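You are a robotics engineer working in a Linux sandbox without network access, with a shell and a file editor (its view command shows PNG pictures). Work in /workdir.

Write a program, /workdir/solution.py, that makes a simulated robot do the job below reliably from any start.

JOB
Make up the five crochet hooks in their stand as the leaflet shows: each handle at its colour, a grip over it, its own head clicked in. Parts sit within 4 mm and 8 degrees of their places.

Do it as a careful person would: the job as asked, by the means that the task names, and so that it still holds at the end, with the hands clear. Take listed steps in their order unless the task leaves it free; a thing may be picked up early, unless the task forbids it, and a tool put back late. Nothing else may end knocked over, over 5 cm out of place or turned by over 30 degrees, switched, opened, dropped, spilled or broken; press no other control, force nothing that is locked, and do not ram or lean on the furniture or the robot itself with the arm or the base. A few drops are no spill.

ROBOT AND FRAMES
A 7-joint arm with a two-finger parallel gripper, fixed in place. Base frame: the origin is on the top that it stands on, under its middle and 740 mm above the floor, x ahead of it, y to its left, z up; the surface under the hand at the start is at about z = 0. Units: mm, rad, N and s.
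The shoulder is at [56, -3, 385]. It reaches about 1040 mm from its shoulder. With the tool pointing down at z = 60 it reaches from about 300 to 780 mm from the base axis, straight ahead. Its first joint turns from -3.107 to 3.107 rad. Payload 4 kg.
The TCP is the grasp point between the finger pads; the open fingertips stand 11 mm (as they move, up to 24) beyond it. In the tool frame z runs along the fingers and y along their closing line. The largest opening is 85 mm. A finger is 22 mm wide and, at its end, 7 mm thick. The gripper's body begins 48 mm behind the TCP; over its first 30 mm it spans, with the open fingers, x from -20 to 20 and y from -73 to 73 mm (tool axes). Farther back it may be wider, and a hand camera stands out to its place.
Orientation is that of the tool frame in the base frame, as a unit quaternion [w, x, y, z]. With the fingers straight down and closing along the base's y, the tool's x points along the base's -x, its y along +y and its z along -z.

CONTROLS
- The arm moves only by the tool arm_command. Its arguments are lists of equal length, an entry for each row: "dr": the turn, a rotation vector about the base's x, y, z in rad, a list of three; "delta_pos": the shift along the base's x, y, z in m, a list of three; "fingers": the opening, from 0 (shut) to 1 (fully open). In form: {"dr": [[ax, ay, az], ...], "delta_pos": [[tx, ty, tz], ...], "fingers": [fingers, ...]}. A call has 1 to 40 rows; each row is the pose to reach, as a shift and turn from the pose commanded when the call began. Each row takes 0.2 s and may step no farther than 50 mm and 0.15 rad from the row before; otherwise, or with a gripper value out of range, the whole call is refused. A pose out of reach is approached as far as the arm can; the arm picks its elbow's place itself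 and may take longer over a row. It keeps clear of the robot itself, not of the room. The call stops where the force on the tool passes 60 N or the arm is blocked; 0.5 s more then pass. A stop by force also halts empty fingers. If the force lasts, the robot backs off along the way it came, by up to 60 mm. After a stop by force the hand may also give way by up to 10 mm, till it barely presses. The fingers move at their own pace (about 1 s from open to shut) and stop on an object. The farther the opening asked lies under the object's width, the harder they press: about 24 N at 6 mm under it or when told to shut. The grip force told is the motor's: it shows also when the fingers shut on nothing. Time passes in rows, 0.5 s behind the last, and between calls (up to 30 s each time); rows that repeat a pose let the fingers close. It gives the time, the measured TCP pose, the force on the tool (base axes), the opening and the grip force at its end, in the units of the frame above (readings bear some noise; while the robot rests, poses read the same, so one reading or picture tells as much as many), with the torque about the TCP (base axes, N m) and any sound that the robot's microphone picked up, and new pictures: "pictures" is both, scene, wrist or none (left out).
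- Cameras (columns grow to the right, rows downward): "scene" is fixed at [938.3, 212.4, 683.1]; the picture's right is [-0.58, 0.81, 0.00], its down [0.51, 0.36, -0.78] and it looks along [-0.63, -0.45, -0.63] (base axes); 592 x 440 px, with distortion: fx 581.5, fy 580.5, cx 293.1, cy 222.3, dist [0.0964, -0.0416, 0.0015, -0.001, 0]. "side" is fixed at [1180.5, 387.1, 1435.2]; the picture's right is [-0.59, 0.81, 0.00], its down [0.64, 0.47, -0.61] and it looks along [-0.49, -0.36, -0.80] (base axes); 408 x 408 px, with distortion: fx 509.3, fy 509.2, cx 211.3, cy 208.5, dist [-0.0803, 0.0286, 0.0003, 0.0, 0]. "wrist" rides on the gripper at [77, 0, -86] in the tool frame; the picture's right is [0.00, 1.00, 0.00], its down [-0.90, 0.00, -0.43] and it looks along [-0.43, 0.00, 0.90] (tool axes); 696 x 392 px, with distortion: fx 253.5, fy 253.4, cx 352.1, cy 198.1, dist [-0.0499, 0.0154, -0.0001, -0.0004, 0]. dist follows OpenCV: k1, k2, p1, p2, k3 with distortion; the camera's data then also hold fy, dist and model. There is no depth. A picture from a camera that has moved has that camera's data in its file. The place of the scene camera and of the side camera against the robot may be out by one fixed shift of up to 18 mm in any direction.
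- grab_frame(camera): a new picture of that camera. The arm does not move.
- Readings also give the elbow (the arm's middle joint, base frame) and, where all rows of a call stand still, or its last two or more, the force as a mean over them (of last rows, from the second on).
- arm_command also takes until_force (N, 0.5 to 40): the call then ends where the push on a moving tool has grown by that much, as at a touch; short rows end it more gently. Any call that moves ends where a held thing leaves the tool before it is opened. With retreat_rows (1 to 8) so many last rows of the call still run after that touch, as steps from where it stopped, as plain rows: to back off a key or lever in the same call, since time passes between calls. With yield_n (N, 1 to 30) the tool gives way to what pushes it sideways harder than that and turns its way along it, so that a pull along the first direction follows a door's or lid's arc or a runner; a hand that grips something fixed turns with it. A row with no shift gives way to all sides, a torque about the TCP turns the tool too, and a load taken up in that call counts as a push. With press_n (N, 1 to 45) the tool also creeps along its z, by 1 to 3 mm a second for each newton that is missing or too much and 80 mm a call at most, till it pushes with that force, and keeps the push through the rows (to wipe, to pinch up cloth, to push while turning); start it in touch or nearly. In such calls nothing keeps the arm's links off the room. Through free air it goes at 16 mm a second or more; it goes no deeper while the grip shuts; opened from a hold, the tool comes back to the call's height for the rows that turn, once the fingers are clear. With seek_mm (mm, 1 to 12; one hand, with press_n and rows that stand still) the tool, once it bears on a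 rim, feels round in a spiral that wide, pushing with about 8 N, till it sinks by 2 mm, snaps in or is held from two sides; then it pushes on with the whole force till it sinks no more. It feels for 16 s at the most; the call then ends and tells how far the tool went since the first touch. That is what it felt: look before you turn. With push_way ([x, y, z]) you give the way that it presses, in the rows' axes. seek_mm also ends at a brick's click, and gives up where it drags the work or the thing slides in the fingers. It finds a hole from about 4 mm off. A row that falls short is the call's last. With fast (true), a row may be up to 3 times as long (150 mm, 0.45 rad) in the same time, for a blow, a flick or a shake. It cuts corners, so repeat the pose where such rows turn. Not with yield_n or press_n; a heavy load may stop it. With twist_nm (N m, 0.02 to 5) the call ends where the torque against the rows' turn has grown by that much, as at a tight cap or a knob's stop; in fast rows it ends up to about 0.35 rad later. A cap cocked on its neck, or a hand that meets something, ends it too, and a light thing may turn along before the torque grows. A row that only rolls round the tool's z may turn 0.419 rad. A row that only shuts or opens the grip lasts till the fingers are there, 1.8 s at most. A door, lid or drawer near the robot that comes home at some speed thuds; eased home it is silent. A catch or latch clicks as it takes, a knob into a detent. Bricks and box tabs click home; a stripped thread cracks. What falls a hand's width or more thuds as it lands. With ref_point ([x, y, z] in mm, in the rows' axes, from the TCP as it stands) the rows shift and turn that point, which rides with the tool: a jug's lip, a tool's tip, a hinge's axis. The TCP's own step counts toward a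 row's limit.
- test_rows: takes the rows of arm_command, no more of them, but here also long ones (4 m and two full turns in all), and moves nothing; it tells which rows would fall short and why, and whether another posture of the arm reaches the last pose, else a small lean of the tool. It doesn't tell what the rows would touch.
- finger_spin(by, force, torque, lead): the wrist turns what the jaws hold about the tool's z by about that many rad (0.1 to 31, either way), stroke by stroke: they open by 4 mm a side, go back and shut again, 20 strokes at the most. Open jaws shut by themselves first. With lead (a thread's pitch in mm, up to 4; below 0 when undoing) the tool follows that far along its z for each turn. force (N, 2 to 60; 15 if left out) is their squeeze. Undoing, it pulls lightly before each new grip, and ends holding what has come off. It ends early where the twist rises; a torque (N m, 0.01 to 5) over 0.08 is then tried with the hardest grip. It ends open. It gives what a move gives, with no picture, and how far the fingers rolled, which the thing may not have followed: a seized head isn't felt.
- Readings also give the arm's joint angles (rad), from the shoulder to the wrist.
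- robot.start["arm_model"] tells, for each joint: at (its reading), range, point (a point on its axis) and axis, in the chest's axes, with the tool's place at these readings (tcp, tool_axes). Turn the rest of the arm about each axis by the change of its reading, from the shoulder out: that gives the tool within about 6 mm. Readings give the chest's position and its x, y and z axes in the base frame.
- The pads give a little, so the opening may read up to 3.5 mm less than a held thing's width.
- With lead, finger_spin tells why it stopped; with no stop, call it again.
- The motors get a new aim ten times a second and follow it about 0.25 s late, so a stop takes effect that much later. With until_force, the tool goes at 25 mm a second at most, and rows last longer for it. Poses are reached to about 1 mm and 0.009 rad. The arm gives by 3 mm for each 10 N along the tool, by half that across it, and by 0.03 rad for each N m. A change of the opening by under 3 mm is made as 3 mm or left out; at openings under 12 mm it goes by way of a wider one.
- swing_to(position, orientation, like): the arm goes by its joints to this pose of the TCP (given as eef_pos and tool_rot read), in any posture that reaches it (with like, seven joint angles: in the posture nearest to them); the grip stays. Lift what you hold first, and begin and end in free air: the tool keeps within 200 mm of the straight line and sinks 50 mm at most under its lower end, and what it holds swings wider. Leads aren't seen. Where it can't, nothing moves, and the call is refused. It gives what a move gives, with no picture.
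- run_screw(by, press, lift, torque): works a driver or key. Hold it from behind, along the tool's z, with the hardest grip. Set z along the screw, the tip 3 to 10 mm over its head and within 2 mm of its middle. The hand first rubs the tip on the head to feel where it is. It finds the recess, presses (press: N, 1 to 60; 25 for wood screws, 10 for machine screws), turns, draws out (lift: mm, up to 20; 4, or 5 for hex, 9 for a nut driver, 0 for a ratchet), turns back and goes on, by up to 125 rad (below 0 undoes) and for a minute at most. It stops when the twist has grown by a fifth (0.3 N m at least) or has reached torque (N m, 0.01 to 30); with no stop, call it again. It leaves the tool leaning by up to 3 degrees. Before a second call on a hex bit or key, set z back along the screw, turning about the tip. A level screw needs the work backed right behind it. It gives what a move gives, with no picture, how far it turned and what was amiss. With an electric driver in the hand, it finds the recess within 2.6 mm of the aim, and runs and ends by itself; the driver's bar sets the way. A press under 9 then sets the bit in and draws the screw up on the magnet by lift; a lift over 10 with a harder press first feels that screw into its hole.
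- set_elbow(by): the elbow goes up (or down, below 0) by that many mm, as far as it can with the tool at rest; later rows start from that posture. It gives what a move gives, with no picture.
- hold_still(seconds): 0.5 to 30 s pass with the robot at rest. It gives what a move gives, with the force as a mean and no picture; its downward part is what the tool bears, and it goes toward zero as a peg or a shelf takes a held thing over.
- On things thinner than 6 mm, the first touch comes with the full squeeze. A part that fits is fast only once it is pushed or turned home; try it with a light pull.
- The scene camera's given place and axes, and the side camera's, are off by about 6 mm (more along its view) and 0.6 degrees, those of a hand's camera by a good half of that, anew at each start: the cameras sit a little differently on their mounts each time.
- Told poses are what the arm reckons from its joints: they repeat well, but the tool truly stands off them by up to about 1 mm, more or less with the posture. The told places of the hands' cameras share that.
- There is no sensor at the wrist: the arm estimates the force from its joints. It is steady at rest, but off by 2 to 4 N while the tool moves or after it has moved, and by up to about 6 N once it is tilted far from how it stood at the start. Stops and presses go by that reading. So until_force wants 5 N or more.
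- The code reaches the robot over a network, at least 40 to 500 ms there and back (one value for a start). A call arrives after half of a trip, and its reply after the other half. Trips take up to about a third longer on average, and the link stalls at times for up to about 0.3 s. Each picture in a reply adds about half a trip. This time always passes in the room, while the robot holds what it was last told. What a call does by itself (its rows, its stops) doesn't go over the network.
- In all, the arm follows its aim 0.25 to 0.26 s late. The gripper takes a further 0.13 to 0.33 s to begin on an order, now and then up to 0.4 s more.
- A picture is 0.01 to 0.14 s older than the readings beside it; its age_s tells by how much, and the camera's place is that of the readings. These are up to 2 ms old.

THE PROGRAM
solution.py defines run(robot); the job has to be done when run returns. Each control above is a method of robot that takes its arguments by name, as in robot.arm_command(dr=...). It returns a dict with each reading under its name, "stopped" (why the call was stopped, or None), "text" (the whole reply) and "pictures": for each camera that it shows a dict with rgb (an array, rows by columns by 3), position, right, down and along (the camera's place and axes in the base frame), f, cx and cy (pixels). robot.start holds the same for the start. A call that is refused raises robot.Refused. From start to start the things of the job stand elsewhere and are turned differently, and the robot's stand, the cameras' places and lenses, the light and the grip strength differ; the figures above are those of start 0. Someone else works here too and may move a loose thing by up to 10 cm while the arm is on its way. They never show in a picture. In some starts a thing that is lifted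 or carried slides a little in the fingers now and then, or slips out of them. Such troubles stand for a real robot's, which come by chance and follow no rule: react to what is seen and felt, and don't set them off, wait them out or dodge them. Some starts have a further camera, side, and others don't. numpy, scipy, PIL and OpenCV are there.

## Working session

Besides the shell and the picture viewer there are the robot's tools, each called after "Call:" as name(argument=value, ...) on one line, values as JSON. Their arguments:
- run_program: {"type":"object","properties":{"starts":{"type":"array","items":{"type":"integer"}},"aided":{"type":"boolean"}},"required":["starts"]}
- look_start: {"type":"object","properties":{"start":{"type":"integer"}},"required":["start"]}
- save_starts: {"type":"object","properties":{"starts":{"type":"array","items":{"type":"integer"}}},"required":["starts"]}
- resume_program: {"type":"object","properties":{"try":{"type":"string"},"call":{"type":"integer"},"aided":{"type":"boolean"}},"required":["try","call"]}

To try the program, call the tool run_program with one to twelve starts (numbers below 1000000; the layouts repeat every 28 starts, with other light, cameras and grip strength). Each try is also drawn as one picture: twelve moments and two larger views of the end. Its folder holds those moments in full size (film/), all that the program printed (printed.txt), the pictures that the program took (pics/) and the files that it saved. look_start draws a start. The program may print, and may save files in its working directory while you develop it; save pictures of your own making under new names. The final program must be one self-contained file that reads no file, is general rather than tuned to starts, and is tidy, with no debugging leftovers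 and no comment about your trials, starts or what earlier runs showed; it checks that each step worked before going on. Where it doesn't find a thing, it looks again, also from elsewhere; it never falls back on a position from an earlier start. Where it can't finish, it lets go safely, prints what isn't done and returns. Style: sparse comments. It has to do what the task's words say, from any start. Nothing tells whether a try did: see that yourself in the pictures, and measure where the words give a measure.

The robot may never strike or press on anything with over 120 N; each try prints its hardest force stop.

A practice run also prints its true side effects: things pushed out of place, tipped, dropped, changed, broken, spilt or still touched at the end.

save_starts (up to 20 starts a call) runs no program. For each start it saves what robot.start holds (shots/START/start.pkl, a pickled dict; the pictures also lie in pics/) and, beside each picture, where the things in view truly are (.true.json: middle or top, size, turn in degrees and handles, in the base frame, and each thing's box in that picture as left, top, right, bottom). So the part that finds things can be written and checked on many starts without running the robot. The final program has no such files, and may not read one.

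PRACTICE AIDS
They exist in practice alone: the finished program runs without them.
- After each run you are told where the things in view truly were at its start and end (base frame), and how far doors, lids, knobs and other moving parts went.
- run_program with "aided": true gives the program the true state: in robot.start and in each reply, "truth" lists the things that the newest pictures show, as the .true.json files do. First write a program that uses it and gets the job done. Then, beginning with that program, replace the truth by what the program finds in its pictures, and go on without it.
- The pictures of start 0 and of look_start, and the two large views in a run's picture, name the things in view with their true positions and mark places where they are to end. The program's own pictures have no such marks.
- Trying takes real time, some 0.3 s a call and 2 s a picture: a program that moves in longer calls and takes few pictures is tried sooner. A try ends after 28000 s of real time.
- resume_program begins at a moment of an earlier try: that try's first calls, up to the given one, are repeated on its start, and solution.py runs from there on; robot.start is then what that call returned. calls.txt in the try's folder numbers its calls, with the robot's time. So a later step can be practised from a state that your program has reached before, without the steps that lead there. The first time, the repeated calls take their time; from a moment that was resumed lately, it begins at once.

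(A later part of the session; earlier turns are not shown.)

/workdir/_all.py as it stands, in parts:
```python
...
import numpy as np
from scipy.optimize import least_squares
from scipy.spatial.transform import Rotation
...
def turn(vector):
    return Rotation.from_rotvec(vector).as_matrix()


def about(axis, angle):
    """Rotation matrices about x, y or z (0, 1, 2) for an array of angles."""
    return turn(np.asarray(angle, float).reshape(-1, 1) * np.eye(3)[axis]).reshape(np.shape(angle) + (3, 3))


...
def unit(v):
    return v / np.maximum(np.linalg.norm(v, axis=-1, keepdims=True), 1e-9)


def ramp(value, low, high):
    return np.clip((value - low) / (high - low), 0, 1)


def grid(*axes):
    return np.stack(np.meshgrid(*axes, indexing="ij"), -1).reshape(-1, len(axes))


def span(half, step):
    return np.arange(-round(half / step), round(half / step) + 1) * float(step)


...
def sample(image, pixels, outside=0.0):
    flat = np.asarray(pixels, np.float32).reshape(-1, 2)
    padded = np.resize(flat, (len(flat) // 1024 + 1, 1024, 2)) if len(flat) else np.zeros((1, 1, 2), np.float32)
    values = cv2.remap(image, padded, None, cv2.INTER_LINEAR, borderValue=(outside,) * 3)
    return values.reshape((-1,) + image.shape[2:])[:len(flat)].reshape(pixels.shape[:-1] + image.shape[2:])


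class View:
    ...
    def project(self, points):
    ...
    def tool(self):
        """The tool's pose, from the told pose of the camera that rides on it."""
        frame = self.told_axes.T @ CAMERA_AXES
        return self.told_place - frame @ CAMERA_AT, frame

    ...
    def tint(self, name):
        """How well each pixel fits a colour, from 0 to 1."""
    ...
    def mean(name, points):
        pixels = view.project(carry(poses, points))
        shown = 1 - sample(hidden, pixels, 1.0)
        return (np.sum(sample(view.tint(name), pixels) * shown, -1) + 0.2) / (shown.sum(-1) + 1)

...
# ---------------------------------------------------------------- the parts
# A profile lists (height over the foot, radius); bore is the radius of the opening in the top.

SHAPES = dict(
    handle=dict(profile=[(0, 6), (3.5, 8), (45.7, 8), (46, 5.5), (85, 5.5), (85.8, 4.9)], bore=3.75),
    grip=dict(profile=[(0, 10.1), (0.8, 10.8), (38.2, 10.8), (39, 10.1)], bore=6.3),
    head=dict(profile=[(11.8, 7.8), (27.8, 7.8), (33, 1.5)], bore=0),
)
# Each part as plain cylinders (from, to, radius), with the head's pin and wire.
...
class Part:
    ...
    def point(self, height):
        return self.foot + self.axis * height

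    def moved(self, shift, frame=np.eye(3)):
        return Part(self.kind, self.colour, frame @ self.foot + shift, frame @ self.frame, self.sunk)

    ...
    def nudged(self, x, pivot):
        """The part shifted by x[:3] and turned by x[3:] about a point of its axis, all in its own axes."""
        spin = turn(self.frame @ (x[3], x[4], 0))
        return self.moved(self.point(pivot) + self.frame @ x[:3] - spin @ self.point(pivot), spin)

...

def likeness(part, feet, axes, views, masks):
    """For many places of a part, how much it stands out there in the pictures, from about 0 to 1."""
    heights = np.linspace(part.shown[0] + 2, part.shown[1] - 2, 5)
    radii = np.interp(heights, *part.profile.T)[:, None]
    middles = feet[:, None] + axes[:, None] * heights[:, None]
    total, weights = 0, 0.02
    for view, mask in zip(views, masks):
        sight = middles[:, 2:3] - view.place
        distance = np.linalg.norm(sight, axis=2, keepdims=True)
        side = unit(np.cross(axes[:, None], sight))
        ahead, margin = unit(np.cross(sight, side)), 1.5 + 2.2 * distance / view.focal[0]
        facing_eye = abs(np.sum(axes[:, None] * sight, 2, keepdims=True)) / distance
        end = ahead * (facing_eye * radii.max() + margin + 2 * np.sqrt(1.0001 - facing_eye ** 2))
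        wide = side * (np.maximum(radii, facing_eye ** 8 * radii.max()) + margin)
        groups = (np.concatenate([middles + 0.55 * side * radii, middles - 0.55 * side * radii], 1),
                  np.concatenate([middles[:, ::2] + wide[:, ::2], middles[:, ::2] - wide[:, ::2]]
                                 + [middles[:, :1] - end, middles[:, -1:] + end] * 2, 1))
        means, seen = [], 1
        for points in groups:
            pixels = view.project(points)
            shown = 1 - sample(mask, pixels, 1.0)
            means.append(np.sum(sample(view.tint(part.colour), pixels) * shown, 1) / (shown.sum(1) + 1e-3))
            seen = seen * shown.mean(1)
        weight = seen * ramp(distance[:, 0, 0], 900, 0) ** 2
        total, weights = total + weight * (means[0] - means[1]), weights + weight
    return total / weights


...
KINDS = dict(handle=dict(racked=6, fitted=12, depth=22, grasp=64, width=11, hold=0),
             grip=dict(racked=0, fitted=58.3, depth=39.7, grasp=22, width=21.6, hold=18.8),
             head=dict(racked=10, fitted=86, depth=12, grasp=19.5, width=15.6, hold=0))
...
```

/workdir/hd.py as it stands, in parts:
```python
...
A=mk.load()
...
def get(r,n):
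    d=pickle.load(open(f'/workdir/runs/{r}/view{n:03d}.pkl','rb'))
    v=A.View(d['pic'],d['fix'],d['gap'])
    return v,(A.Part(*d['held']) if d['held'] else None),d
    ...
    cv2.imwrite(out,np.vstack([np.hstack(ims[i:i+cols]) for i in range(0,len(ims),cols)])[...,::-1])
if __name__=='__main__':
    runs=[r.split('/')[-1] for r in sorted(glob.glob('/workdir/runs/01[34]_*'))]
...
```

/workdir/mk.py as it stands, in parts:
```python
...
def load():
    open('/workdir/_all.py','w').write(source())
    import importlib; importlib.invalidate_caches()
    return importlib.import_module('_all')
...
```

View /workdir/v/m.png

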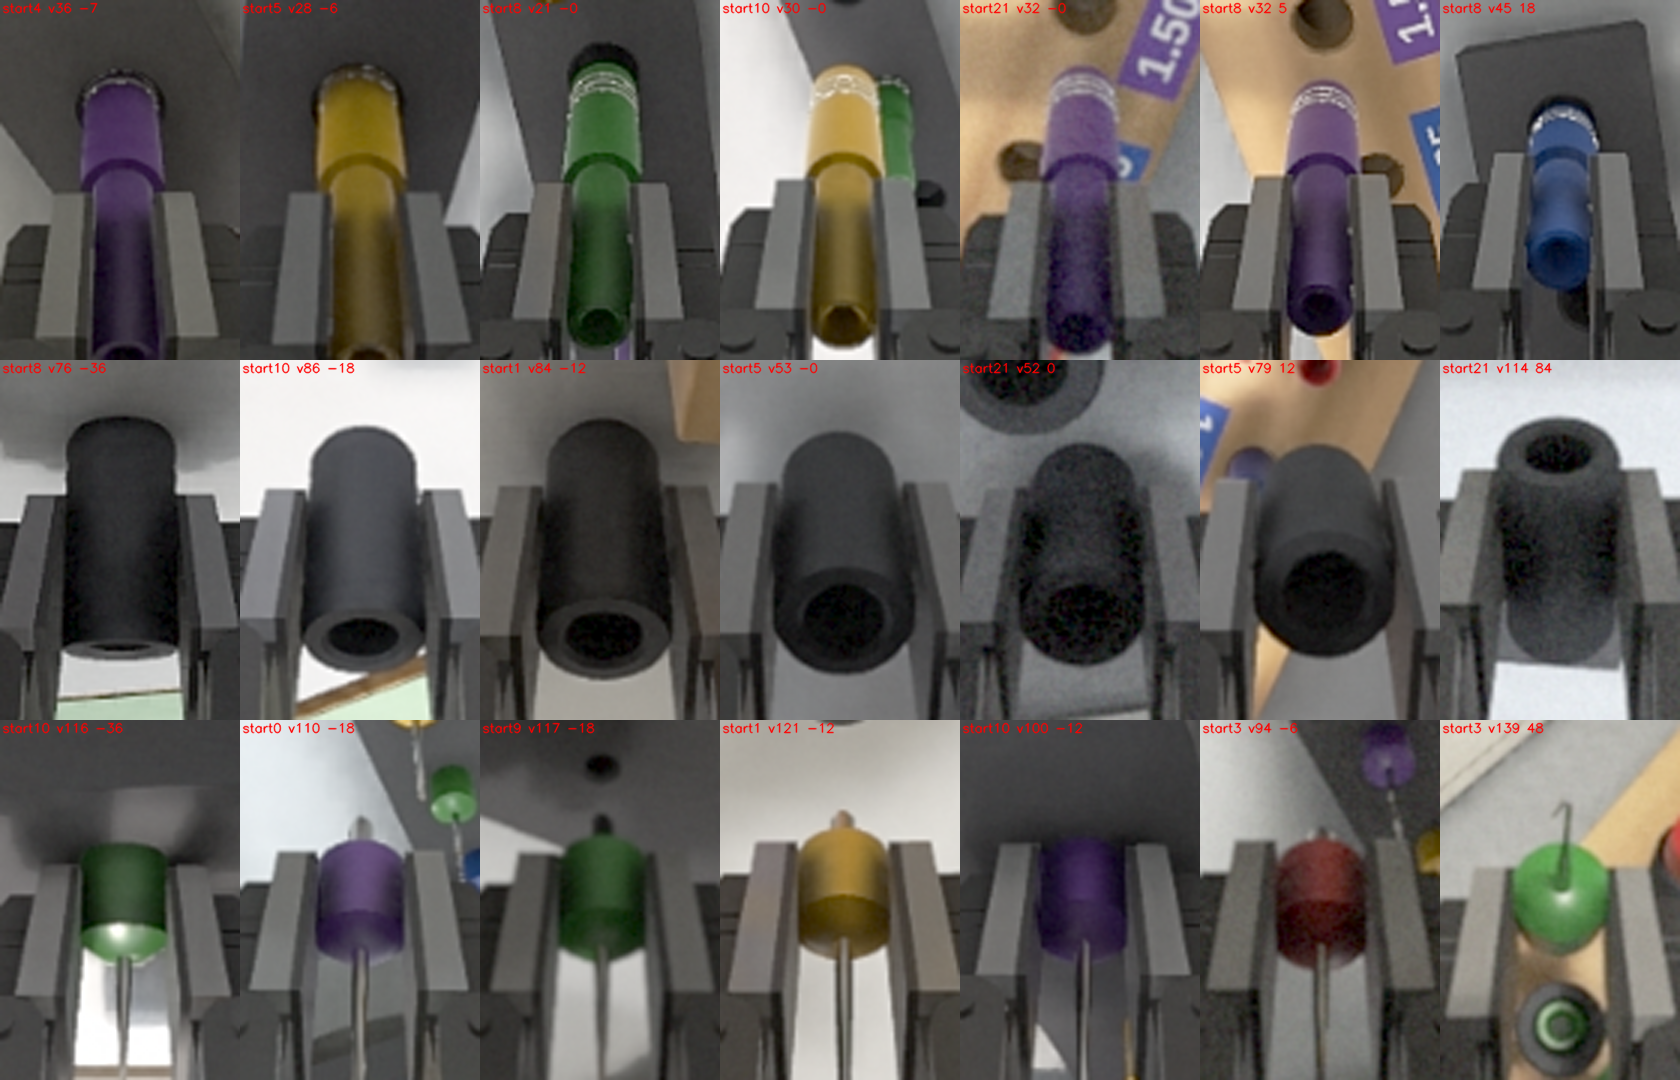

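```bash
cd /workdir && cat > t10.py <<'E'
from hd import *
H=pickle.load(open('held.pkl','rb'))
# unwrapped centre profile of the near surface of held handles (mean over views), as function of height
import collections
for kind,r,hs in (('handle',8,np.arange(-4,50,0.5)),('head',7.8,np.arange(4,36,0.5)),('grip',10.8,np.arange(-6,44,0.5))):
    rows=collections.defaultdict(list)
    for h in [h for h in H if h[2]==kind and h[5]>220 and abs(h[4])<20][::2]:
        v,held,d=get(h[0],h[1]); p=held.moved(*v.tool())
        toward=A.unit((v.place-p.foot)-((v.place-p.foot)@p.axis)*p.axis); side=np.cross(p.axis,toward)
        a=np.radians([-20,-10,0,10,20])
        pts=p.foot+hs[:,None,None]*p.axis+r*(np.cos(a)[:,None]*toward+np.sin(a)[:,None]*side)
        px=v.project(pts)
        L=A.sample(v.light,px).mean(1); t=A.sample(v.tint(p.colour),px).mean(1)
        g=np.linalg.norm(np.gradient(L,axis=0),axis=1)
        rows['t'].append(t); rows['g'].append(g/g.max())
    print(kind,len(rows['t']))
    print(' '.join('%g:%.2f/%.2f'%x for x in zip(hs,np.mean(rows['t'],0),np.mean(rows['g'],0))))
E
python3 t10.py
```

```text
handle 101
-4:0.00/0.05 -3.5:0.01/0.05 -3:0.01/0.06 -2.5:0.01/0.07 -2:0.02/0.07 -1.5:0.02/0.09 -1:0.04/0.10 -0.5:0.05/0.12 0:0.08/0.16 0.5:0.11/0.19 1:0.14/0.23 1.5:0.18/0.26 2:0.23/0.29 2.5:0.27/0.30 3:0.32/0.30 3.5:0.35/0.29 4:0.38/0.26 4.5:0.41/0.24 5:0.42/0.23 5.5:0.42/0.25 6:0.41/0.30 6.5:0.40/0.37 7:0.36/0.44 7.5:0.33/0.48 8:0.29/0.49 8.5:0.25/0.47 9:0.21/0.42 9.5:0.19/0.41 10:0.17/0.39 10.5:0.16/0.35 11:0.16/0.32 11.5:0.15/0.28 12:0.15/0.32 12.5:0.15/0.36 13:0.15/0.34 13.5:0.15/0.31 14:0.15/0.36 14.5:0.15/0.41 15:0.16/0.37 15.5:0.16/0.38 16:0.17/0.40 16.5:0.19/0.44 17:0.22/0.46 17.5:0.26/0.48 18:0.31/0.53 18.5:0.38/0.53 19:0.46/0.49 19.5:0.55/0.40 20:0.65/0.30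 20.5:0.73/0.20 21:0.80/0.14 21.5:0.84/0.10 22:0.88/0.07 22.5:0.89/0.05 23:0.91/0.03 23.5:0.92/0.02 24:0.92/0.02 24.5:0.93/0.02 25:0.93/0.01 25.5:0.93/0.01 26:0.93/0.01 26.5:0.93/0.01 27:0.93/0.01 27.5:0.93/0.01 28:0.94/0.01 28.5:0.94/0.01 29:0.94/0.01 29.5:0.94/0.01 30:0.94/0.01 30.5:0.94/0.01 31:0.94/0.01 31.5:0.94/0.01 32:0.94/0.01 32.5:0.94/0.01 33:0.94/0.01 33.5:0.94/0.01 34:0.94/0.01 34.5:0.95/0.01 35:0.95/0.01 35.5:0.95/0.01 36:0.95/0.01 36.5:0.95/0.01 37:0.95/0.01 37.5:0.95/0.01 38:0.95/0.01 38.5:0.95/0.01 39:0.95/0.01 39.5:0.95/0.01 40:0.95/0.01 40.5:0.95/0.01 41:0.95/0.01 41.5:0.95/0.02 42:0.96/0.02 42.5:0.96/0.03 43:0.96/0.04 43.5:0.96/0.06 44:0.96/0.09 44.5:0.97/0.15 45:0.97/0.22 45.5:0.98/0.29 46:0.99/0.35 46.5:0.99/0.37 47:1.00/0.32 47.5:1.00/0.24 48:1.00/0.15 48.5:1.00/0.09 49:1.00/0.06 49.5:1.00/0.06
head 62
4:0.00/0.11 4.5:0.00/0.11 5:0.00/0.13 5.5:0.00/0.17 6:0.00/0.27 6.5:0.00/0.36 7:0.00/0.42 7.5:0.01/0.44 8:0.01/0.41 8.5:0.01/0.36 9:0.01/0.31 9.5:0.01/0.28 10:0.02/0.28 10.5:0.04/0.33 11:0.09/0.51 11.5:0.19/0.70 12:0.36/0.73 12.5:0.59/0.55 13:0.77/0.29 13.5:0.88/0.12 14:0.93/0.05 14.5:0.96/0.04 15:0.97/0.03 15.5:0.98/0.03 16:0.99/0.03 16.5:0.99/0.02 17:0.99/0.02 17.5:0.99/0.03 18:0.99/0.03 18.5:0.98/0.03 19:0.98/0.03 19.5:0.98/0.03 20:0.98/0.03 20.5:0.98/0.03 21:0.98/0.03 21.5:0.98/0.02 22:0.98/0.02 22.5:0.97/0.02 23:0.97/0.02 23.5:0.97/0.02 24:0.97/0.03 24.5:0.97/0.03 25:0.97/0.05 25.5:0.96/0.07 26:0.96/0.12 26.5:0.97/0.20 27:0.98/0.22 27.5:0.99/0.15 28:1.00/0.07 28.5:1.00/0.03 29:0.99/0.02 29.5:0.98/0.01 30:0.97/0.02 30.5:0.95/0.02 31:0.92/0.02 31.5:0.89/0.02 32:0.85/0.02 32.5:0.80/0.02 33:0.77/0.02 33.5:0.74/0.04 34:0.70/0.05 34.5:0.65/0.07 35:0.61/0.11 35.5:0.56/0.13
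grip 80
-6:0.15/0.10 -5.5:0.15/0.10 -5:0.15/0.11 -4.5:0.15/0.12 -4:0.15/0.12 -3.5:0.15/0.13 -3:0.15/0.13 -2.5:0.15/0.13 -2:0.15/0.14 -1.5:0.15/0.16 -1:0.15/0.19 -0.5:0.16/0.25 0:0.16/0.39 0.5:0.18/0.58 1:0.23/0.69 1.5:0.31/0.71 2:0.42/0.61 2.5:0.57/0.42 3:0.70/0.30 3.5:0.79/0.20 4:0.86/0.15 4.5:0.90/0.10 5:0.93/0.07 5.5:0.95/0.05 6:0.97/0.04 6.5:0.98/0.03 7:0.99/0.02 7.5:1.00/0.02 8:1.00/0.02 8.5:1.00/0.01 9:1.00/0.02 9.5:1.00/0.01 10:1.00/0.01 10.5:1.00/0.01 11:1.00/0.01 11.5:1.00/0.02 12:1.00/0.02 12.5:1.00/0.01 13:1.00/0.01 13.5:1.00/0.01 14:1.00/0.02 14.5:1.00/0.02 15:1.00/0.01 15.5:1.00/0.01 16:1.00/0.01 16.5:1.00/0.01 17:1.00/0.01 17.5:1.00/0.01 18:1.00/0.01 18.5:1.00/0.02 19:1.00/0.02 19.5:1.00/0.02 20:1.00/0.02 20.5:1.00/0.02 21:1.00/0.02 21.5:1.00/0.01 22:1.00/0.02 22.5:1.00/0.02 23:1.00/0.01 23.5:1.00/0.01 24:1.00/0.02 24.5:1.00/0.01 25:1.00/0.01 25.5:1.00/0.02 26:1.00/0.01 26.5:1.00/0.01 27:1.00/0.01 27.5:1.00/0.01 28:1.00/0.01 28.5:1.00/0.01 29:1.00/0.01 29.5:1.00/0.01 30:1.00/0.01 30.5:1.00/0.01 31:1.00/0.01 31.5:1.00/0.01 32:1.00/0.01 32.5:1.00/0.01 33:1.00/0.02 33.5:1.00/0.01 34:1.00/0.01 34.5:1.00/0.02 35:1.00/0.01 35.5:1.00/0.01 36:1.00/0.02 36.5:1.00/0.02 37:1.00/0.02 37.5:1.00/0.03 38:1.00/0.03 38.5:1.00/0.02 39:1.00/0.02 39.5:1.00/0.03 40:1.00/0.07 40.5:1.00/0.08 41:1.00/0.06 41.5:1.00/0.04 42:1.00/0.06 42.5:1.00/0.05 43:1.00/0.02 43.5:1.00/0.02
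```

```bash
cd /workdir && cat > t11.py <<'E'
from hd import *
from _all import *
from scipy.ndimage import maximum_filter1d, uniform_filter1d
import sys
PROF=dict(handle=[(18.3,8),(46.2,8),(46.3,5.5),(85,5.5),(85.8,4.9)],grip=[(0,9.8),(0.8,10.6),(38.2,10.6),(39,9.8)],head=[(11.8,7.8),(27,7.8),(31.5,3.1)])
SEAMS=dict(handle=[(2.7,8),(46.3,8)],grip=[],head=[(27,7.8)])
def in_fingers(held, view, pivot, spread, dbg=False):
    tcp, frame = view.tool()
    eye = frame.T @ (view.place - tcp)
    angles, aside = np.arange(0, 1.1, 0.002), np.array([2.5, 3.5] if held.kind == "head" else [0.5, 1.5])
    line = eye * (1, 0, 1) + np.linalg.norm(held.middle - eye) * about(1, -angles)[..., 2]
    pixels = view.project((line[:, None] + np.outer(np.r_[aside, -aside], (0, 1, 0))) @ frame.T + tcp)
    light, tint = (sample(image, pixels).mean(1) for image in (view.light, view.tint(held.colour)))
    change = np.linalg.norm(np.roll(light, -1, 0) - np.roll(light, 1, 0), axis=1)
    contrast = np.linalg.norm(np.roll(light, -3, 0) ** 0.5 - np.roll(light, 3, 0) ** 0.5, axis=1)
    edge = (change / (maximum_filter1d(change, 11) + 1e-6)) ** 2 * ramp(contrast, 0.015, 0.08)
    tint = uniform_filter1d(tint, 7)
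    onset = np.roll(tint, -7) - np.roll(tint, 7)
    moves = grid(span(6, 0.5), span(18, 0.5), span(0.24, 0.02))
    def sighted(rings):
        h, r = np.array(rings).T
        r = np.sign(r) * np.sqrt(r ** 2 - aside.mean() ** 2)
        c, s = np.cos(moves[:, 2:]), np.sin(moves[:, 2:])
        x, z = moves[:, :1] + c * r + s * (h - pivot), moves[:, 1:2] - s * r + c * (h - pivot)
        sight = held.point(pivot) - eye + x[..., None] * held.frame[:, 0] + z[..., None] * held.axis
        return np.arctan2(-sight[..., 0], sight[..., 2])
    profile = np.array(PROF[held.kind])
    corners = sighted(np.r_[profile, profile * (1, -1)])
    ends = [np.interp(corners.min(1), angles, (0.3 + edge) * ramp(onset, 0.05, 0.5)), np.interp(corners.max(1), angles, (0.3 + edge) * ramp(-onset, 0.05, 0.5))]
    near = np.sign((eye - held.middle) @ held.frame[:, 0])
    seams = [0.5 * np.interp(sighted([(h, near * r)])[:, 0], angles, edge) for h, r in SEAMS[held.kind]]
    score = sum(ends) + sum(seams)
    best = np.argmax(score - 0.3 * np.log1p((moves / spread) ** 2).sum(1))
    x, z, tilt = moves[best]
    return held.nudged((x, 0, z, 0, tilt), pivot), [round(e[best], 2) for e in ends + seams], moves[best]
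if __name__=='__main__':
    H=pickle.load(open('held.pkl','rb')); rng=np.random.default_rng(1)
    bad=[]
    for kind in ('handle','grip','head'):
        pivot=KINDS[kind]['grasp']; R={'none':[],'slide':[],'gen':[]}
        for h in [h for h in H if h[2]==kind]:
            v,held,d=get(h[0],h[1])
            if np.linalg.norm(v.tool()[0][:2]-d['stand'][:2])>135 or h[0]=='014_start6': continue
            for name,x,sp in (('none',(0,0,0,0,0),(0.5,6,0.012)),('slide',(0,0,rng.uniform(-12,12),0,0),(0.5,6,0.012)),('gen',(rng.normal()*1.5,0,rng.normal()*4,0,rng.normal()*0.06),(2,6,0.08))):
                f,e,mv=in_fingers(held.nudged(x,pivot),v,pivot,np.array(sp))
                err=held.frame.T@(f.foot-held.foot); tl=np.degrees(held.frame[:,0]@f.axis)
                R[name].append((err[0],err[2],tl,*e))
                if name!='gen' and (abs(err[0])>1 or abs(err[2])>2.5): bad.append((h,name,err.round(1),round(tl,1),e))
        for name,r in R.items():
            r=np.array(r); print(kind,name,len(r),'mean',r.mean(0).round(2),'sd',r[:,:3].std(0).round(2),'p95',np.percentile(abs(r[:,:3]),95,axis=0).round(1),'max',abs(r[:,:3]).max(0).round(1))
    for b in bad[:40]: print(b[0][:2],b[0][2:4],'%.0f'%b[0][4],b[1:4],np.array(b[4]))
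    print(len(bad))
E
time python3 t11.py
```

```text
handle none 133 mean [ 0.04  0.07 -0.01  0.85  0.94  0.25  0.42] sd [0.4  0.89 0.17] p95 [1.  1.5 0. ] max [1.5 5.5 1.1]
handle slide 133 mean [ 0.03 -0.27  0.    0.89  0.92  0.25  0.39] sd [0.4  1.92 0.2 ] p95 [1. 2. 0.] max [ 1.3 11.5  1.1]
handle gen 133 mean [-0.14 -0.78  0.07  1.02  1.06  0.26  0.32] sd [3.34 3.45 2.88] p95 [7.2 8.  6.3] max [10.3 13.9  8.9]
grip none 137 mean [-0.02  0.44 -0.03  0.98  1.02] sd [0.45 1.77 0.22] p95 [1.  2.1 0. ] max [ 2.  16.   1.1]
grip slide 137 mean [-0.02  0.14  0.01  0.98  1.01] sd [0.48 2.97 0.29] p95 [1.1 7.2 0. ] max [ 2.  17.7  2.3]
grip gen 137 mean [-0.21  0.65  0.05  1.08  1.14] sd [1.67 2.39 3.24] p95 [3.2 4.2 6.4] max [ 8.4 15.3 12.3]
head none 112 mean [-0.04 -0.01 -0.    1.12  0.85  0.34] sd [0.38 0.97 0.  ] p95 [0.5 1.5 0. ] max [3.5 6.  0. ]
head slide 112 mean [ 0.01  0.09 -0.    1.14  0.8   0.34] sd [0.21 0.9  0.  ] p95 [0.5 1.7 0. ] max [1.  4.6 0. ]
head gen 112 mean [0.22 0.04 0.11 1.17 0.97 0.42] sd [1.82 2.36 3.17] p95 [3.5 4.5 7.2] max [ 6.3 12.2 13.1]
('013_start0', 32) ('handle', 'purple') -0 ('none', array([ 1.3,  0. , -1. ]), np.float64(-1.1)) [1.26 0.86 0.23 0.47]
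('013_start0', 32) ('handle', 'purple') -0 ('slide', array([ 1.3,  0. , -1. ]), np.float64(-1.1)) [1.27 0.88 0.24 0.47]
('013_start10', 50) ('handle', 'green') 0 ('slide', array([-1. ,  0. ,  1.6]), np.float64(0.0)) [1.25 1.27 0.02 0.42]
('013_start21', 15) ('handle', 'red') -0 ('none', array([-1.3,  0. ,  1.5]), np.float64(1.1)) [0.02 1.24 0.35 0.25]
('013_start21', 15) ('handle', 'red') -0 ('slide', array([-1.3,  0. ,  1.6]), np.float64(1.1)) [0.02 1.29 0.37 0.2 ]
('013_start21', 16) ('handle', 'red') -0 ('slide', array([ -0. ,   0. , -10.9]), np.float64(-0.0)) [1.13 0.8  0.   0.  ]
('013_start21', 64) ('handle', 'blue') -6 ('slide', array([-1.,  0.,  1.]), np.float64(0.0)) [1.21 1.06 0.44 0.46]
('014_start1', 40) ('handle', 'yellow') -0 ('slide', array([ 1. ,  0. , -0.3]), np.float64(0.0)) [1.28 1.24 0.07 0.41]
('014_start1', 47) ('handle', 'blue') -1 ('slide', array([ 1. ,  0. , -1.2]), np.float64(-0.0)) [1.28 0.97 0.34 0.4 ]
('014_start3', 16) ('handle', 'red') -0 ('slide', array([-0.5,  0. , -8.3]), np.float64(-0.0)) [1.07 1.07 0.   0.  ]
('014_start3', 40) ('handle', 'purple') -0 ('none', array([-0. ,  0. ,  5.5]), np.float64(-0.0)) [0.14 0.   0.38 0.39]
('014_start3', 40) ('handle', 'purple') -0 ('slide', array([ 0. ,  0. , -9.1]), np.float64(-0.0)) [0.   0.36 0.09 0.  ]
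('014_start4', 15) ('handle', 'blue') -0 ('none', array([ 1.3,  0. , -0.5]), np.float64(-1.1)) [1.19 1.08 0.18 0.38]
('014_start4', 15) ('handle', 'blue') -0 ('slide', array([ 1.3,  0. , -0.4]), np.float64(-1.1)) [1.29 1.17 0.17 0.44]
('014_start5', 23) ('handle', 'green') -1 ('slide', array([-0. ,  0. , -4.2]), np.float64(-0.0)) [1.23 0.19 0.5  0.  ]
('014_start5', 47) ('handle', 'red') -6 ('none', array([-1.5,  0. ,  0. ]), np.float64(-0.0)) [0.49 1.27 0.33 0.42]
('014_start5', 47) ('handle', 'red') -6 ('slide', array([-1.3,  0. , -1.5]), np.float64(1.1)) [0.49 1.21 0.28 0.24]
('014_start7', 40) ('handle', 'red') -0 ('slide', array([ -0. ,   0. , -11.5]), np.float64(0.0)) [1.18 0.46 0.2  0.  ]
('013_start0', 96) ('grip', 'black') -18 ('slide', array([-0. ,  0. , -7.9]), np.float64(-0.0)) [1.11 0.  ]
('013_start21', 101) ('grip', 'black') 84 ('none', array([2. , 0. , 1.5]), np.float64(-0.0)) [1.23 1.29]
('013_start21', 102) ('grip', 'black') 84 ('slide', array([2. , 0. , 1.7]), np.float64(-0.0)) [1.26 1.02]
('013_start21', 106) ('grip', 'black') 84 ('slide', array([-0. ,  0. , -3.1]), np.float64(-0.0)) [1.12 0.3 ]
('013_start21', 107) ('grip', 'black') 84 ('none', array([1. , 0. , 0.5]), np.float64(-0.0)) [1.23 1.24]
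('013_start21', 108) ('grip', 'black') 84 ('slide', array([2. , 0. , 1.5]), np.float64(-0.0)) [1.3  1.11]
('013_start21', 109) ('grip', 'black') 84 ('slide', array([1.5, 0. , 0.8]), np.float64(-0.0)) [0.86 1.24]
('013_start21', 110) ('grip', 'black') 84 ('none', array([1. , 0. , 0.5]), np.float64(-0.0)) [1.23 1.12]
('013_start21', 112) ('grip', 'black') 84 ('none', array([1. , 0. , 0.5]), np.float64(-0.0)) [1.23 0.97]
('013_start21', 112) ('grip', 'black') 84 ('slide', array([1.5, 0. , 0.8]), np.float64(-0.0)) [1.23 1.25]
('013_start21', 113) ('grip', 'black') 84 ('none', array([1. , 0. , 0.5]), np.float64(-0.0)) [1.24 1.03]
('013_start21', 113) ('grip', 'black') 84 ('slide', array([1.5, 0. , 0.9]), np.float64(-0.0)) [1.29 1.3 ]
('013_start8', 123) ('grip', 'black') 54 ('slide', array([-0.9,  0. , -7.7]), np.float64(1.1)) [1.24 1.23]
('013_start8', 124) ('grip', 'black') 54 ('slide', array([ 0. ,  0. , -7.2]), np.float64(-0.0)) [1.25 0.79]
('014_start1', 64) ('grip', 'black') -6 ('slide', array([-0. ,  0. , -7.3]), np.float64(-0.0)) [1.28 0.  ]
('014_start1', 72) ('grip', 'black') 12 ('slide', array([-0.5,  0. ,  4.1]), np.float64(-0.0)) [1.1  1.05]
('014_start1', 97) ('grip', 'black') 12 ('slide', array([-0. ,  0. ,  2.6]), np.float64(-0.0)) [1.18 0.  ]
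('014_start10', 71) ('grip', 'black') -12 ('none', array([-1.5,  0. ,  1. ]), np.float64(0.0)) [1.25 1.13]
('014_start10', 71) ('grip', 'black') -12 ('slide', array([-1. ,  0. ,  0.6]), np.float64(0.0)) [1.09 1.05]
('014_start10', 72) ('grip', 'black') -12 ('none', array([-1.5,  0. ,  1. ]), np.float64(0.0)) [1.25 1.26]
('014_start10', 72) ('grip', 'black') -12 ('slide', array([-1.5,  0. ,  1. ]), np.float64(0.0)) [1.24 1.28]
('014_start10', 80) ('grip', 'black') -18 ('none', array([-1.,  0.,  1.]), np.float64(-0.0)) [0.98 1.26]
61
real	1m2.933s
user	0m56.157s
sys	0m5.453s
```

```bash
cd /workdir && for r in runs/014_start*; do echo -n "$r: "; awk '/^GRASP a grip/{g=1} /^GRASP the/{g=0} g&&/^closed/{printf "(%s %s ", $2,$3} g&&/^ENTER/{printf "lag %s gap %s", $4, gap} g&&/^HOME/{printf " home %s %s) ", $4, gap} /^   \./{for(i=1;i<=NF;i++) if($i=="gap") gap=$(i+1)}' $r/log.txt; echo; done;  grep -h "^stand" runs/014_start*/log.txt | awk '{print $3, $5}' | sort -n | awk 'NR<8||NR%40==0' | tr '\n' ';'; echo; grep -h "^stand" runs/014_start*/log.txt | awk '{print $5}' | sort -n | head -8 | tr '\n' ' '; echo; grep -h -E "^HOME head" runs/014_start*/log.txt | awk '{print $4,$5}' | sort -n | uniq -c | tr '\n' ';'; echo;  grep -h -E "^ENTER head" runs/014_start*/log.txt | awk '{print $4}' | sort -n | uniq -c | tr '\n' ';'; echo; grep -h -E "^(ENTER|HOME) handle" runs/014_start*/log.txt | awk '{print $1,$4}' | sort -k1,1 -k2,2n | uniq -c | tr '\n' ';'
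```

```text
runs/014_start1: (19.9 2.8 lag 0.2 gap 19.9 home -0.5 20.7) (19.9 4.4 lag 0.1 gap 19.9 home -0.9 20.7) (19.9 3.2 lag 0.1 gap 19.9 home -0.7 20.7) (19.9 4.5 lag -0.1 gap 19.9 home -0.6 20.7) (19.9 3.3 (19.6 2.7 lag -0.5 gap 19.6 home -0.7 20.3) 
runs/014_start10: (20.4 4.0 lag -0.3 gap 20.4 home -0.6 21.2) (20.4 4.0 lag -0.2 gap 20.4 home -0.6 21.2) (20.1 2.9 lag -0.1 gap 20.1 home -0.2 20.7) (20.1 4.1 lag -0.0 gap 20.1 home -0.7 20.7) (20.1 4.3 lag -0.6 gap 20.1 home -0.8 21.2) 
runs/014_start2: (19.6 2.9 lag -0.2 gap 19.6 home -0.6 20.4) (20.4 2.8 lag -0.2 gap 20.4 home -0.6 21.2) (19.6 2.4 lag -0.2 gap 19.6 home -0.8 20.4) (20.0 2.6 lag 0.1 gap 20.0 home -0.7 20.4) (20.0 4.5 lag 0.1 gap 20.0 home -0.7 20.8) 
runs/014_start21: (19.7 3.7 lag 0.0 gap 19.7 home -0.4 20.5) (19.7 6.3 lag -0.1 gap 19.7 home -0.5 21.3) (20.0 5.3 lag 0.1 gap 20.0 home -0.5 21.3) (19.7 4.2 lag 0.0 gap 19.7 home -0.4 20.8) (19.2 3.6 lag 0.0 gap 19.2 home -0.7 20.0) 
runs/014_start3: (19.7 2.8 lag 0.1 gap 19.7 home -0.4 20.3) (20.0 2.4 lag -0.4 gap 20.0 home -1.3 20.3) (20.3 3.7 lag 0.0 gap 20.3 home -0.6 21.2) (19.7 3.1 lag 0.0 gap 19.7 home -0.8 20.3) (20.3 3.9 lag 0.4 gap 20.3 home -0.7 21.2) 
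runs/014_start4: (19.6 1.7 (19.6 2.3 lag -0.3 gap 19.6 home -0.8 20.4) (19.9 3.6 lag 0.1 gap 19.9 home -0.8 20.7) (19.9 3.5 lag 0.1 gap 19.9 home -0.1 20.7) (19.9 3.7 lag -0.2 gap 19.9 home -0.9 21.3) 
runs/014_start5: (20.5 2.6 lag -0.1 gap 20.5 home -0.5 20.8) (20.1 2.9 lag 0.1 gap 20.1 home -0.7 20.8) (20.1 3.1 lag -0.5 gap 20.1 home -0.4 21.1) (20.1 1.8 lag -0.3 gap 19.5 home 0.3 20.1) (20.1 2.2 lag -0.0 gap 20.1 home -1.1 20.5) 
runs/014_start6: (19.5 2.4 lag 0.1 gap 19.5 home -0.5 20.0) (20.0 2.2 lag -0.2 gap 20.0 home -0.5 20.5) (20.0 3.4 lag -0.2 gap 20.0 home 0.2 20.8) (19.5 3.4 lag -0.6 gap 19.5 home -0.3 20.0) (20.0 2.5 lag 0.5 gap 20.8 home 0.2 19.5) 
runs/014_start7: (20.0 3.7 lag 0.3 gap 20.0 home -0.6 20.7) (20.0 3.5 lag -0.3 gap 20.0 home -0.9 20.7) (20.0 4.6 lag -0.1 gap 20.0 home -0.6 21.2) (20.0 4.2 lag -0.4 gap 20.0 home -0.6 21.2) (20.0 3.4 lag -0.1 gap 20.0 home -0.8 20.7) 
runs/014_start9: (20.0 2.9 lag 0.0 gap 20.0 home -1.0 20.9) (19.6 2.4 lag 0.1 gap 19.6 home -0.4 20.3) (20.3 4.0 lag -0.1 gap 20.0 home -0.7 21.2) (20.0 3.0 lag -0.5 gap 20.0 home -0.7 20.3) (19.6 2.1 lag 0.3 gap 19.6 home -0.3 20.3) 
0.80 0.97;0.81 0.92;0.85 0.64;0.85 0.66;0.85 0.87;0.86 0.58;0.87 0.77;0.92 0.95;0.94 0.99;0.95 0.96;0.96 0.93;0.96 0.99;0.97 0.95;
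0.58 0.64 0.64 0.66 0.74 0.75 0.76 0.77 
      2 -0.8 snap;      4 -0.7 snap;      4 -0.6 snap;      3 -0.5 snap;      4 -0.4 snap;     10 -0.3 snap;      2 -0.2 snap;      7 -0.1 snap;      1 0.1 snap;      1 0.2 snap;      1 0.3 snap;      1 0.8 snap;      1 2.9 None;
      2 0.5;      3 0.6;      8 0.7;     11 0.8;      5 0.9;      4 1.0;      5 1.1;      1 1.2;      1 1.4;
      1 ENTER -0.4;      7 ENTER -0.3;      4 ENTER -0.2;      8 ENTER -0.1;     13 ENTER 0.0;      8 ENTER 0.1;      4 ENTER 0.2;      2 ENTER 0.3;      1 ENTER 0.4;      2 ENTER 0.5;      1 HOME -1.5;      1 HOME -0.6;      3 HOME -0.5;      1 HOME -0.4;      2 HOME -0.3;      7 HOME -0.2;     10 HOME -0.1;      1 HOME -0.0;      7 HOME 0.0;      1 HOME 0.1;      5 HOME 0.2;      5 HOME 0.3;      1 HOME 0.4;      4 HOME 0.5;      1 HOME 0.6;
```

```bash
cd /workdir && python3 - <<'E'
def sub(path, old, new, n=1):
    s=open(path).read()
    assert s.count(old)>=1, (path, old)
    open(path,'w').write(s.replace(old,new,n))
B='src/b_see.py'
sub('src/a_base.py','from scipy.optimize','from scipy.ndimage import maximum_filter1d, uniform_filter1d\nfrom scipy.optimize')
sub(B,'''# A profile lists (height over the foot, radius); bore is the radius of the opening in the top.

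SHAPES = dict(
    handle=dict(profile=[(0, 6), (3.5, 8), (45.7, 8), (46, 5.5), (85, 5.5), (85.8, 4.9)], bore=3.75),
    grip=dict(profile=[(0, 10.1), (0.8, 10.8), (38.2, 10.8), (39, 10.1)], bore=6.3),
    head=dict(profile=[(11.8, 7.8), (27.8, 7.8), (33, 1.5)], bore=0),
)''','''# A profile lists (height over the foot, radius) for the length that has the part's own colour. bore is the radius
# of the opening in the top, and seams are the heights of other edges that run round the part.

SHAPES = dict(
    handle=dict(profile=[(18.3, 8), (46, 8), (46.3, 5.5), (85, 5.5), (85.8, 4.9)], bore=3.75, seams=(2.7, 46)),
    grip=dict(profile=[(0, 9.9), (0.8, 10.7), (38.2, 10.7), (39, 9.9)], bore=6.3, seams=()),
    head=dict(profile=[(11.8, 7.8), (27.3, 7.8), (33, 1.5)], bore=0, seams=(27,)),
)''')
sub(B,'''def likeness(''','''def slide(part, view):
    """How far a held part has slid up along its axis, from the picture along its middle, and how well it shows."""
    sight = unit(part.middle - view.place) * np.linalg.norm(part.middle - view.place)
    across, turns = part.frame[:, 1], span(0.45, 0.002)
    aside = np.array([-3.5, -2.5, 2.5, 3.5] if part.kind == "head" else [-1.5, -0.5, 0.5, 1.5])
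    line = view.place + turn(turns[:, None] * across) @ sight
    pixels = view.project(line[:, None] + aside[:, None] * across)
    light, tint = (sample(image, pixels).mean(1) for image in (view.light, view.tint(part.colour)))
    change = np.linalg.norm(np.gradient(light, axis=0), axis=1)
    contrast = np.linalg.norm(np.roll(light, -3, 0) ** 0.5 - np.roll(light, 3, 0) ** 0.5, axis=1)
    edge = (change / (maximum_filter1d(change, 11) + 1e-6)) ** 2 * ramp(contrast, 0.015, 0.08)
    tint = uniform_filter1d(tint, 7)
    onset, slides = np.roll(tint, -7) - np.roll(tint, 7), span(18, 0.25)

    def sighted(heights, side):
        radii = np.sqrt(np.maximum(np.interp(heights, *part.profile.T) ** 2 - aside[-2:].mean() ** 2, 0))
        rays = part.point((slides[:, None] + heights)[..., None]) + side * radii[:, None] * part.frame[:, 0] - view.place
        return np.arctan2(np.cross(sight, rays) @ across, rays @ sight)

    heights = np.minimum(part.profile[:, 0], part.shown[1] + 4)
    corners = np.c_[sighted(heights, 1), sighted(heights, -1)]
    score = (np.interp(corners.min(1), turns, (0.5 + edge) * ramp(onset, 0.05, 0.5))
             + np.interp(corners.max(1), turns, (0.5 + edge) * ramp(-onset, 0.05, 0.5)))
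    seams = sighted(np.array(SHAPES[part.kind]["seams"]), -np.sign(sight @ part.frame[:, 0]))
    score += 0.7 * np.interp(seams, turns, edge).sum(1)
    best, steady = np.argmax(score - 0.02 * abs(slides)), score[abs(slides) <= 0.75].max()
    return (slides[best], score[best]) if score[best] > steady + 0.45 + 0.03 * abs(slides[best]) else (0.0, steady)


def likeness(''')
E
cat > t11.py <<'E'
from hd import *
from _all import *
H=pickle.load(open('held.pkl','rb')); rng=np.random.default_rng(1)
bad=[]
for kind in ('handle','grip','head'):
    R={'none':[],'small':[],'slide':[]}
    for h in [h for h in H if h[2]==kind]:
        v,held,d=get(h[0],h[1])
        if np.linalg.norm(v.tool()[0][:2]-d['stand'][:2])>135 or h[0]=='014_start6' or abs(h[4])>70: continue
        for name,x in (('none',0),('small',rng.choice([-2.4,2.4])),('slide',rng.uniform(-14,14))):
            p=held.moved(held.axis*x).moved(*v.tool())
            s,sc=slide(p,v); R[name].append((s+x,sc))
            if abs(s+x)>(0.1 if name=='none' else 2.5): bad.append((h[:2],h[2:4],round(h[4]),name,round(float(x),1),float(s),round(float(sc),2)))
    for name,r in R.items():
        r=np.array(r); print(kind,name,len(r),'mean %.2f'%r[:,0].mean(),'|err| pct 50 90 97',np.percentile(abs(r[:,0]),[50,90,97]).round(1),'score',np.percentile(r[:,1],[0,3,10,50]).round(2))
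for b in bad[:40]: print(b)
print(len(bad))
E
time python3 t11.py
```

```text
handle none 133 mean 0.00 |err| pct 50 90 97 [0.  0.8 1.5] score [1.05 2.05 2.23 2.96]
handle small 133 mean 0.25 |err| pct 50 90 97 [0.6 2.4 2.4] score [1.54 1.98 2.22 2.96]
handle slide 133 mean -0.17 |err| pct 50 90 97 [0.6 1.6 8.4] score [1.39 2.01 2.3  2.97]
grip none 122 mean 0.14 |err| pct 50 90 97 [0.  0.  1.7] score [1.04 1.3  1.44 2.51]
grip small 122 mean 0.39 |err| pct 50 90 97 [0.4 2.4 5.6] score [0.99 1.39 1.45 2.45]
grip slide 122 mean 0.36 |err| pct 50 90 97 [0.5 2.  8.1] score [1.01 1.31 1.47 2.48]
head none 112 mean -0.08 |err| pct 50 90 97 [0.  0.  1.4] score [1.41 1.94 2.2  2.88]
head small 112 mean -0.23 |err| pct 50 90 97 [0.4 2.1 2.4] score [1.31 1.92 2.12 2.82]
head slide 112 mean -0.20 |err| pct 50 90 97 [0.4 1.3 2.5] score [1.58 1.97 2.16 2.85]
(('013_start0', 40), ('handle', 'red'), 0, 'slide', -10.2, 0.0, 2.02)
(('013_start8', 16), ('handle', 'red'), 0, 'slide', -8.6, -1.75, 2.7)
(('014_start1', 39), ('handle', 'yellow'), 0, 'slide', 2.5, 0.0, 2.74)
(('014_start10', 24), ('handle', 'red'), 0, 'slide', -12.2, 0.0, 1.5)
(('014_start10', 47), ('handle', 'green'), -6, 'none', 0.0, 1.0, 3.89)
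(('014_start10', 48), ('handle', 'green'), -6, 'none', 0.0, 1.0, 3.44)
(('014_start2', 31), ('handle', 'green'), 0, 'none', 0.0, 1.5, 3.32)
(('014_start2', 32), ('handle', 'green'), 0, 'none', 0.0, 1.5, 2.88)
(('014_start21', 15), ('handle', 'red'), 0, 'slide', -6.8, -4.25, 2.14)
(('014_start3', 16), ('handle', 'red'), 0, 'none', 0.0, 1.5, 2.33)
(('014_start3', 16), ('handle', 'red'), 0, 'slide', -8.3, 0.0, 2.1)
(('014_start3', 23), ('handle', 'green'), 0, 'none', 0.0, 1.75, 2.57)
(('014_start3', 24), ('handle', 'green'), 0, 'none', 0.0, 1.75, 1.96)
(('014_start3', 40), ('handle', 'purple'), 0, 'small', 2.4, 3.25, 1.54)
(('014_start3', 40), ('handle', 'purple'), 0, 'slide', 2.7, 3.0, 1.39)
(('014_start5', 23), ('handle', 'green'), -1, 'none', 0.0, -1.75, 2.47)
(('014_start5', 24), ('handle', 'green'), -1, 'none', 0.0, -1.5, 3.22)
(('014_start5', 39), ('handle', 'purple'), -6, 'none', 0.0, -1.25, 3.0)
(('014_start5', 40), ('handle', 'purple'), -6, 'none', 0.0, -1.25, 3.53)
(('014_start5', 47), ('handle', 'red'), -6, 'none', 0.0, -1.25, 2.06)
(('014_start5', 48), ('handle', 'red'), -6, 'none', 0.0, -1.75, 2.23)
(('014_start7', 39), ('handle', 'red'), 0, 'none', 0.0, -1.0, 3.06)
(('013_start8', 123), ('grip', 'black'), 54, 'small', 2.4, -9.75, 2.2)
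(('013_start8', 123), ('grip', 'black'), 54, 'slide', -6.7, 0.0, 2.15)
(('013_start8', 124), ('grip', 'black'), 54, 'small', 2.4, -9.75, 2.3)
(('013_start8', 124), ('grip', 'black'), 54, 'slide', -6.6, 0.0, 2.37)
(('014_start1', 64), ('grip', 'black'), -6, 'slide', -13.0, 5.75, 1.42)
(('014_start1', 71), ('grip', 'black'), 12, 'small', -2.4, 5.0, 2.12)
(('014_start1', 71), ('grip', 'black'), 12, 'slide', 5.2, -2.5, 1.99)
(('014_start1', 72), ('grip', 'black'), 12, 'none', 0.0, 3.25, 2.91)
(('014_start1', 72), ('grip', 'black'), 12, 'small', -2.4, 5.5, 2.71)
(('014_start1', 72), ('grip', 'black'), 12, 'slide', -9.6, 12.75, 2.66)
(('014_start1', 97), ('grip', 'black'), 12, 'none', 0.0, 2.5, 1.48)
(('014_start1', 97), ('grip', 'black'), 12, 'small', -2.4, 5.0, 1.49)
(('014_start1', 97), ('grip', 'black'), 12, 'slide', -2.4, 5.0, 1.48)
(('014_start10', 56), ('grip', 'black'), 0, 'slide', -13.4, 10.25, 2.1)
(('014_start10', 88), ('grip', 'black'), -18, 'none', 0.0, -6.75, 1.43)
(('014_start10', 88), ('grip', 'black'), -18, 'small', 2.4, 4.75, 1.32)
(('014_start10', 88), ('grip', 'black'), -18, 'slide', -11.7, 5.0, 1.47)
(('014_start2', 96), ('grip', 'black'), -18, 'slide', -9.4, 0.0, 1.01)
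58
real	0m19.667s
user	0m13.880s
sys	0m4.783s
```

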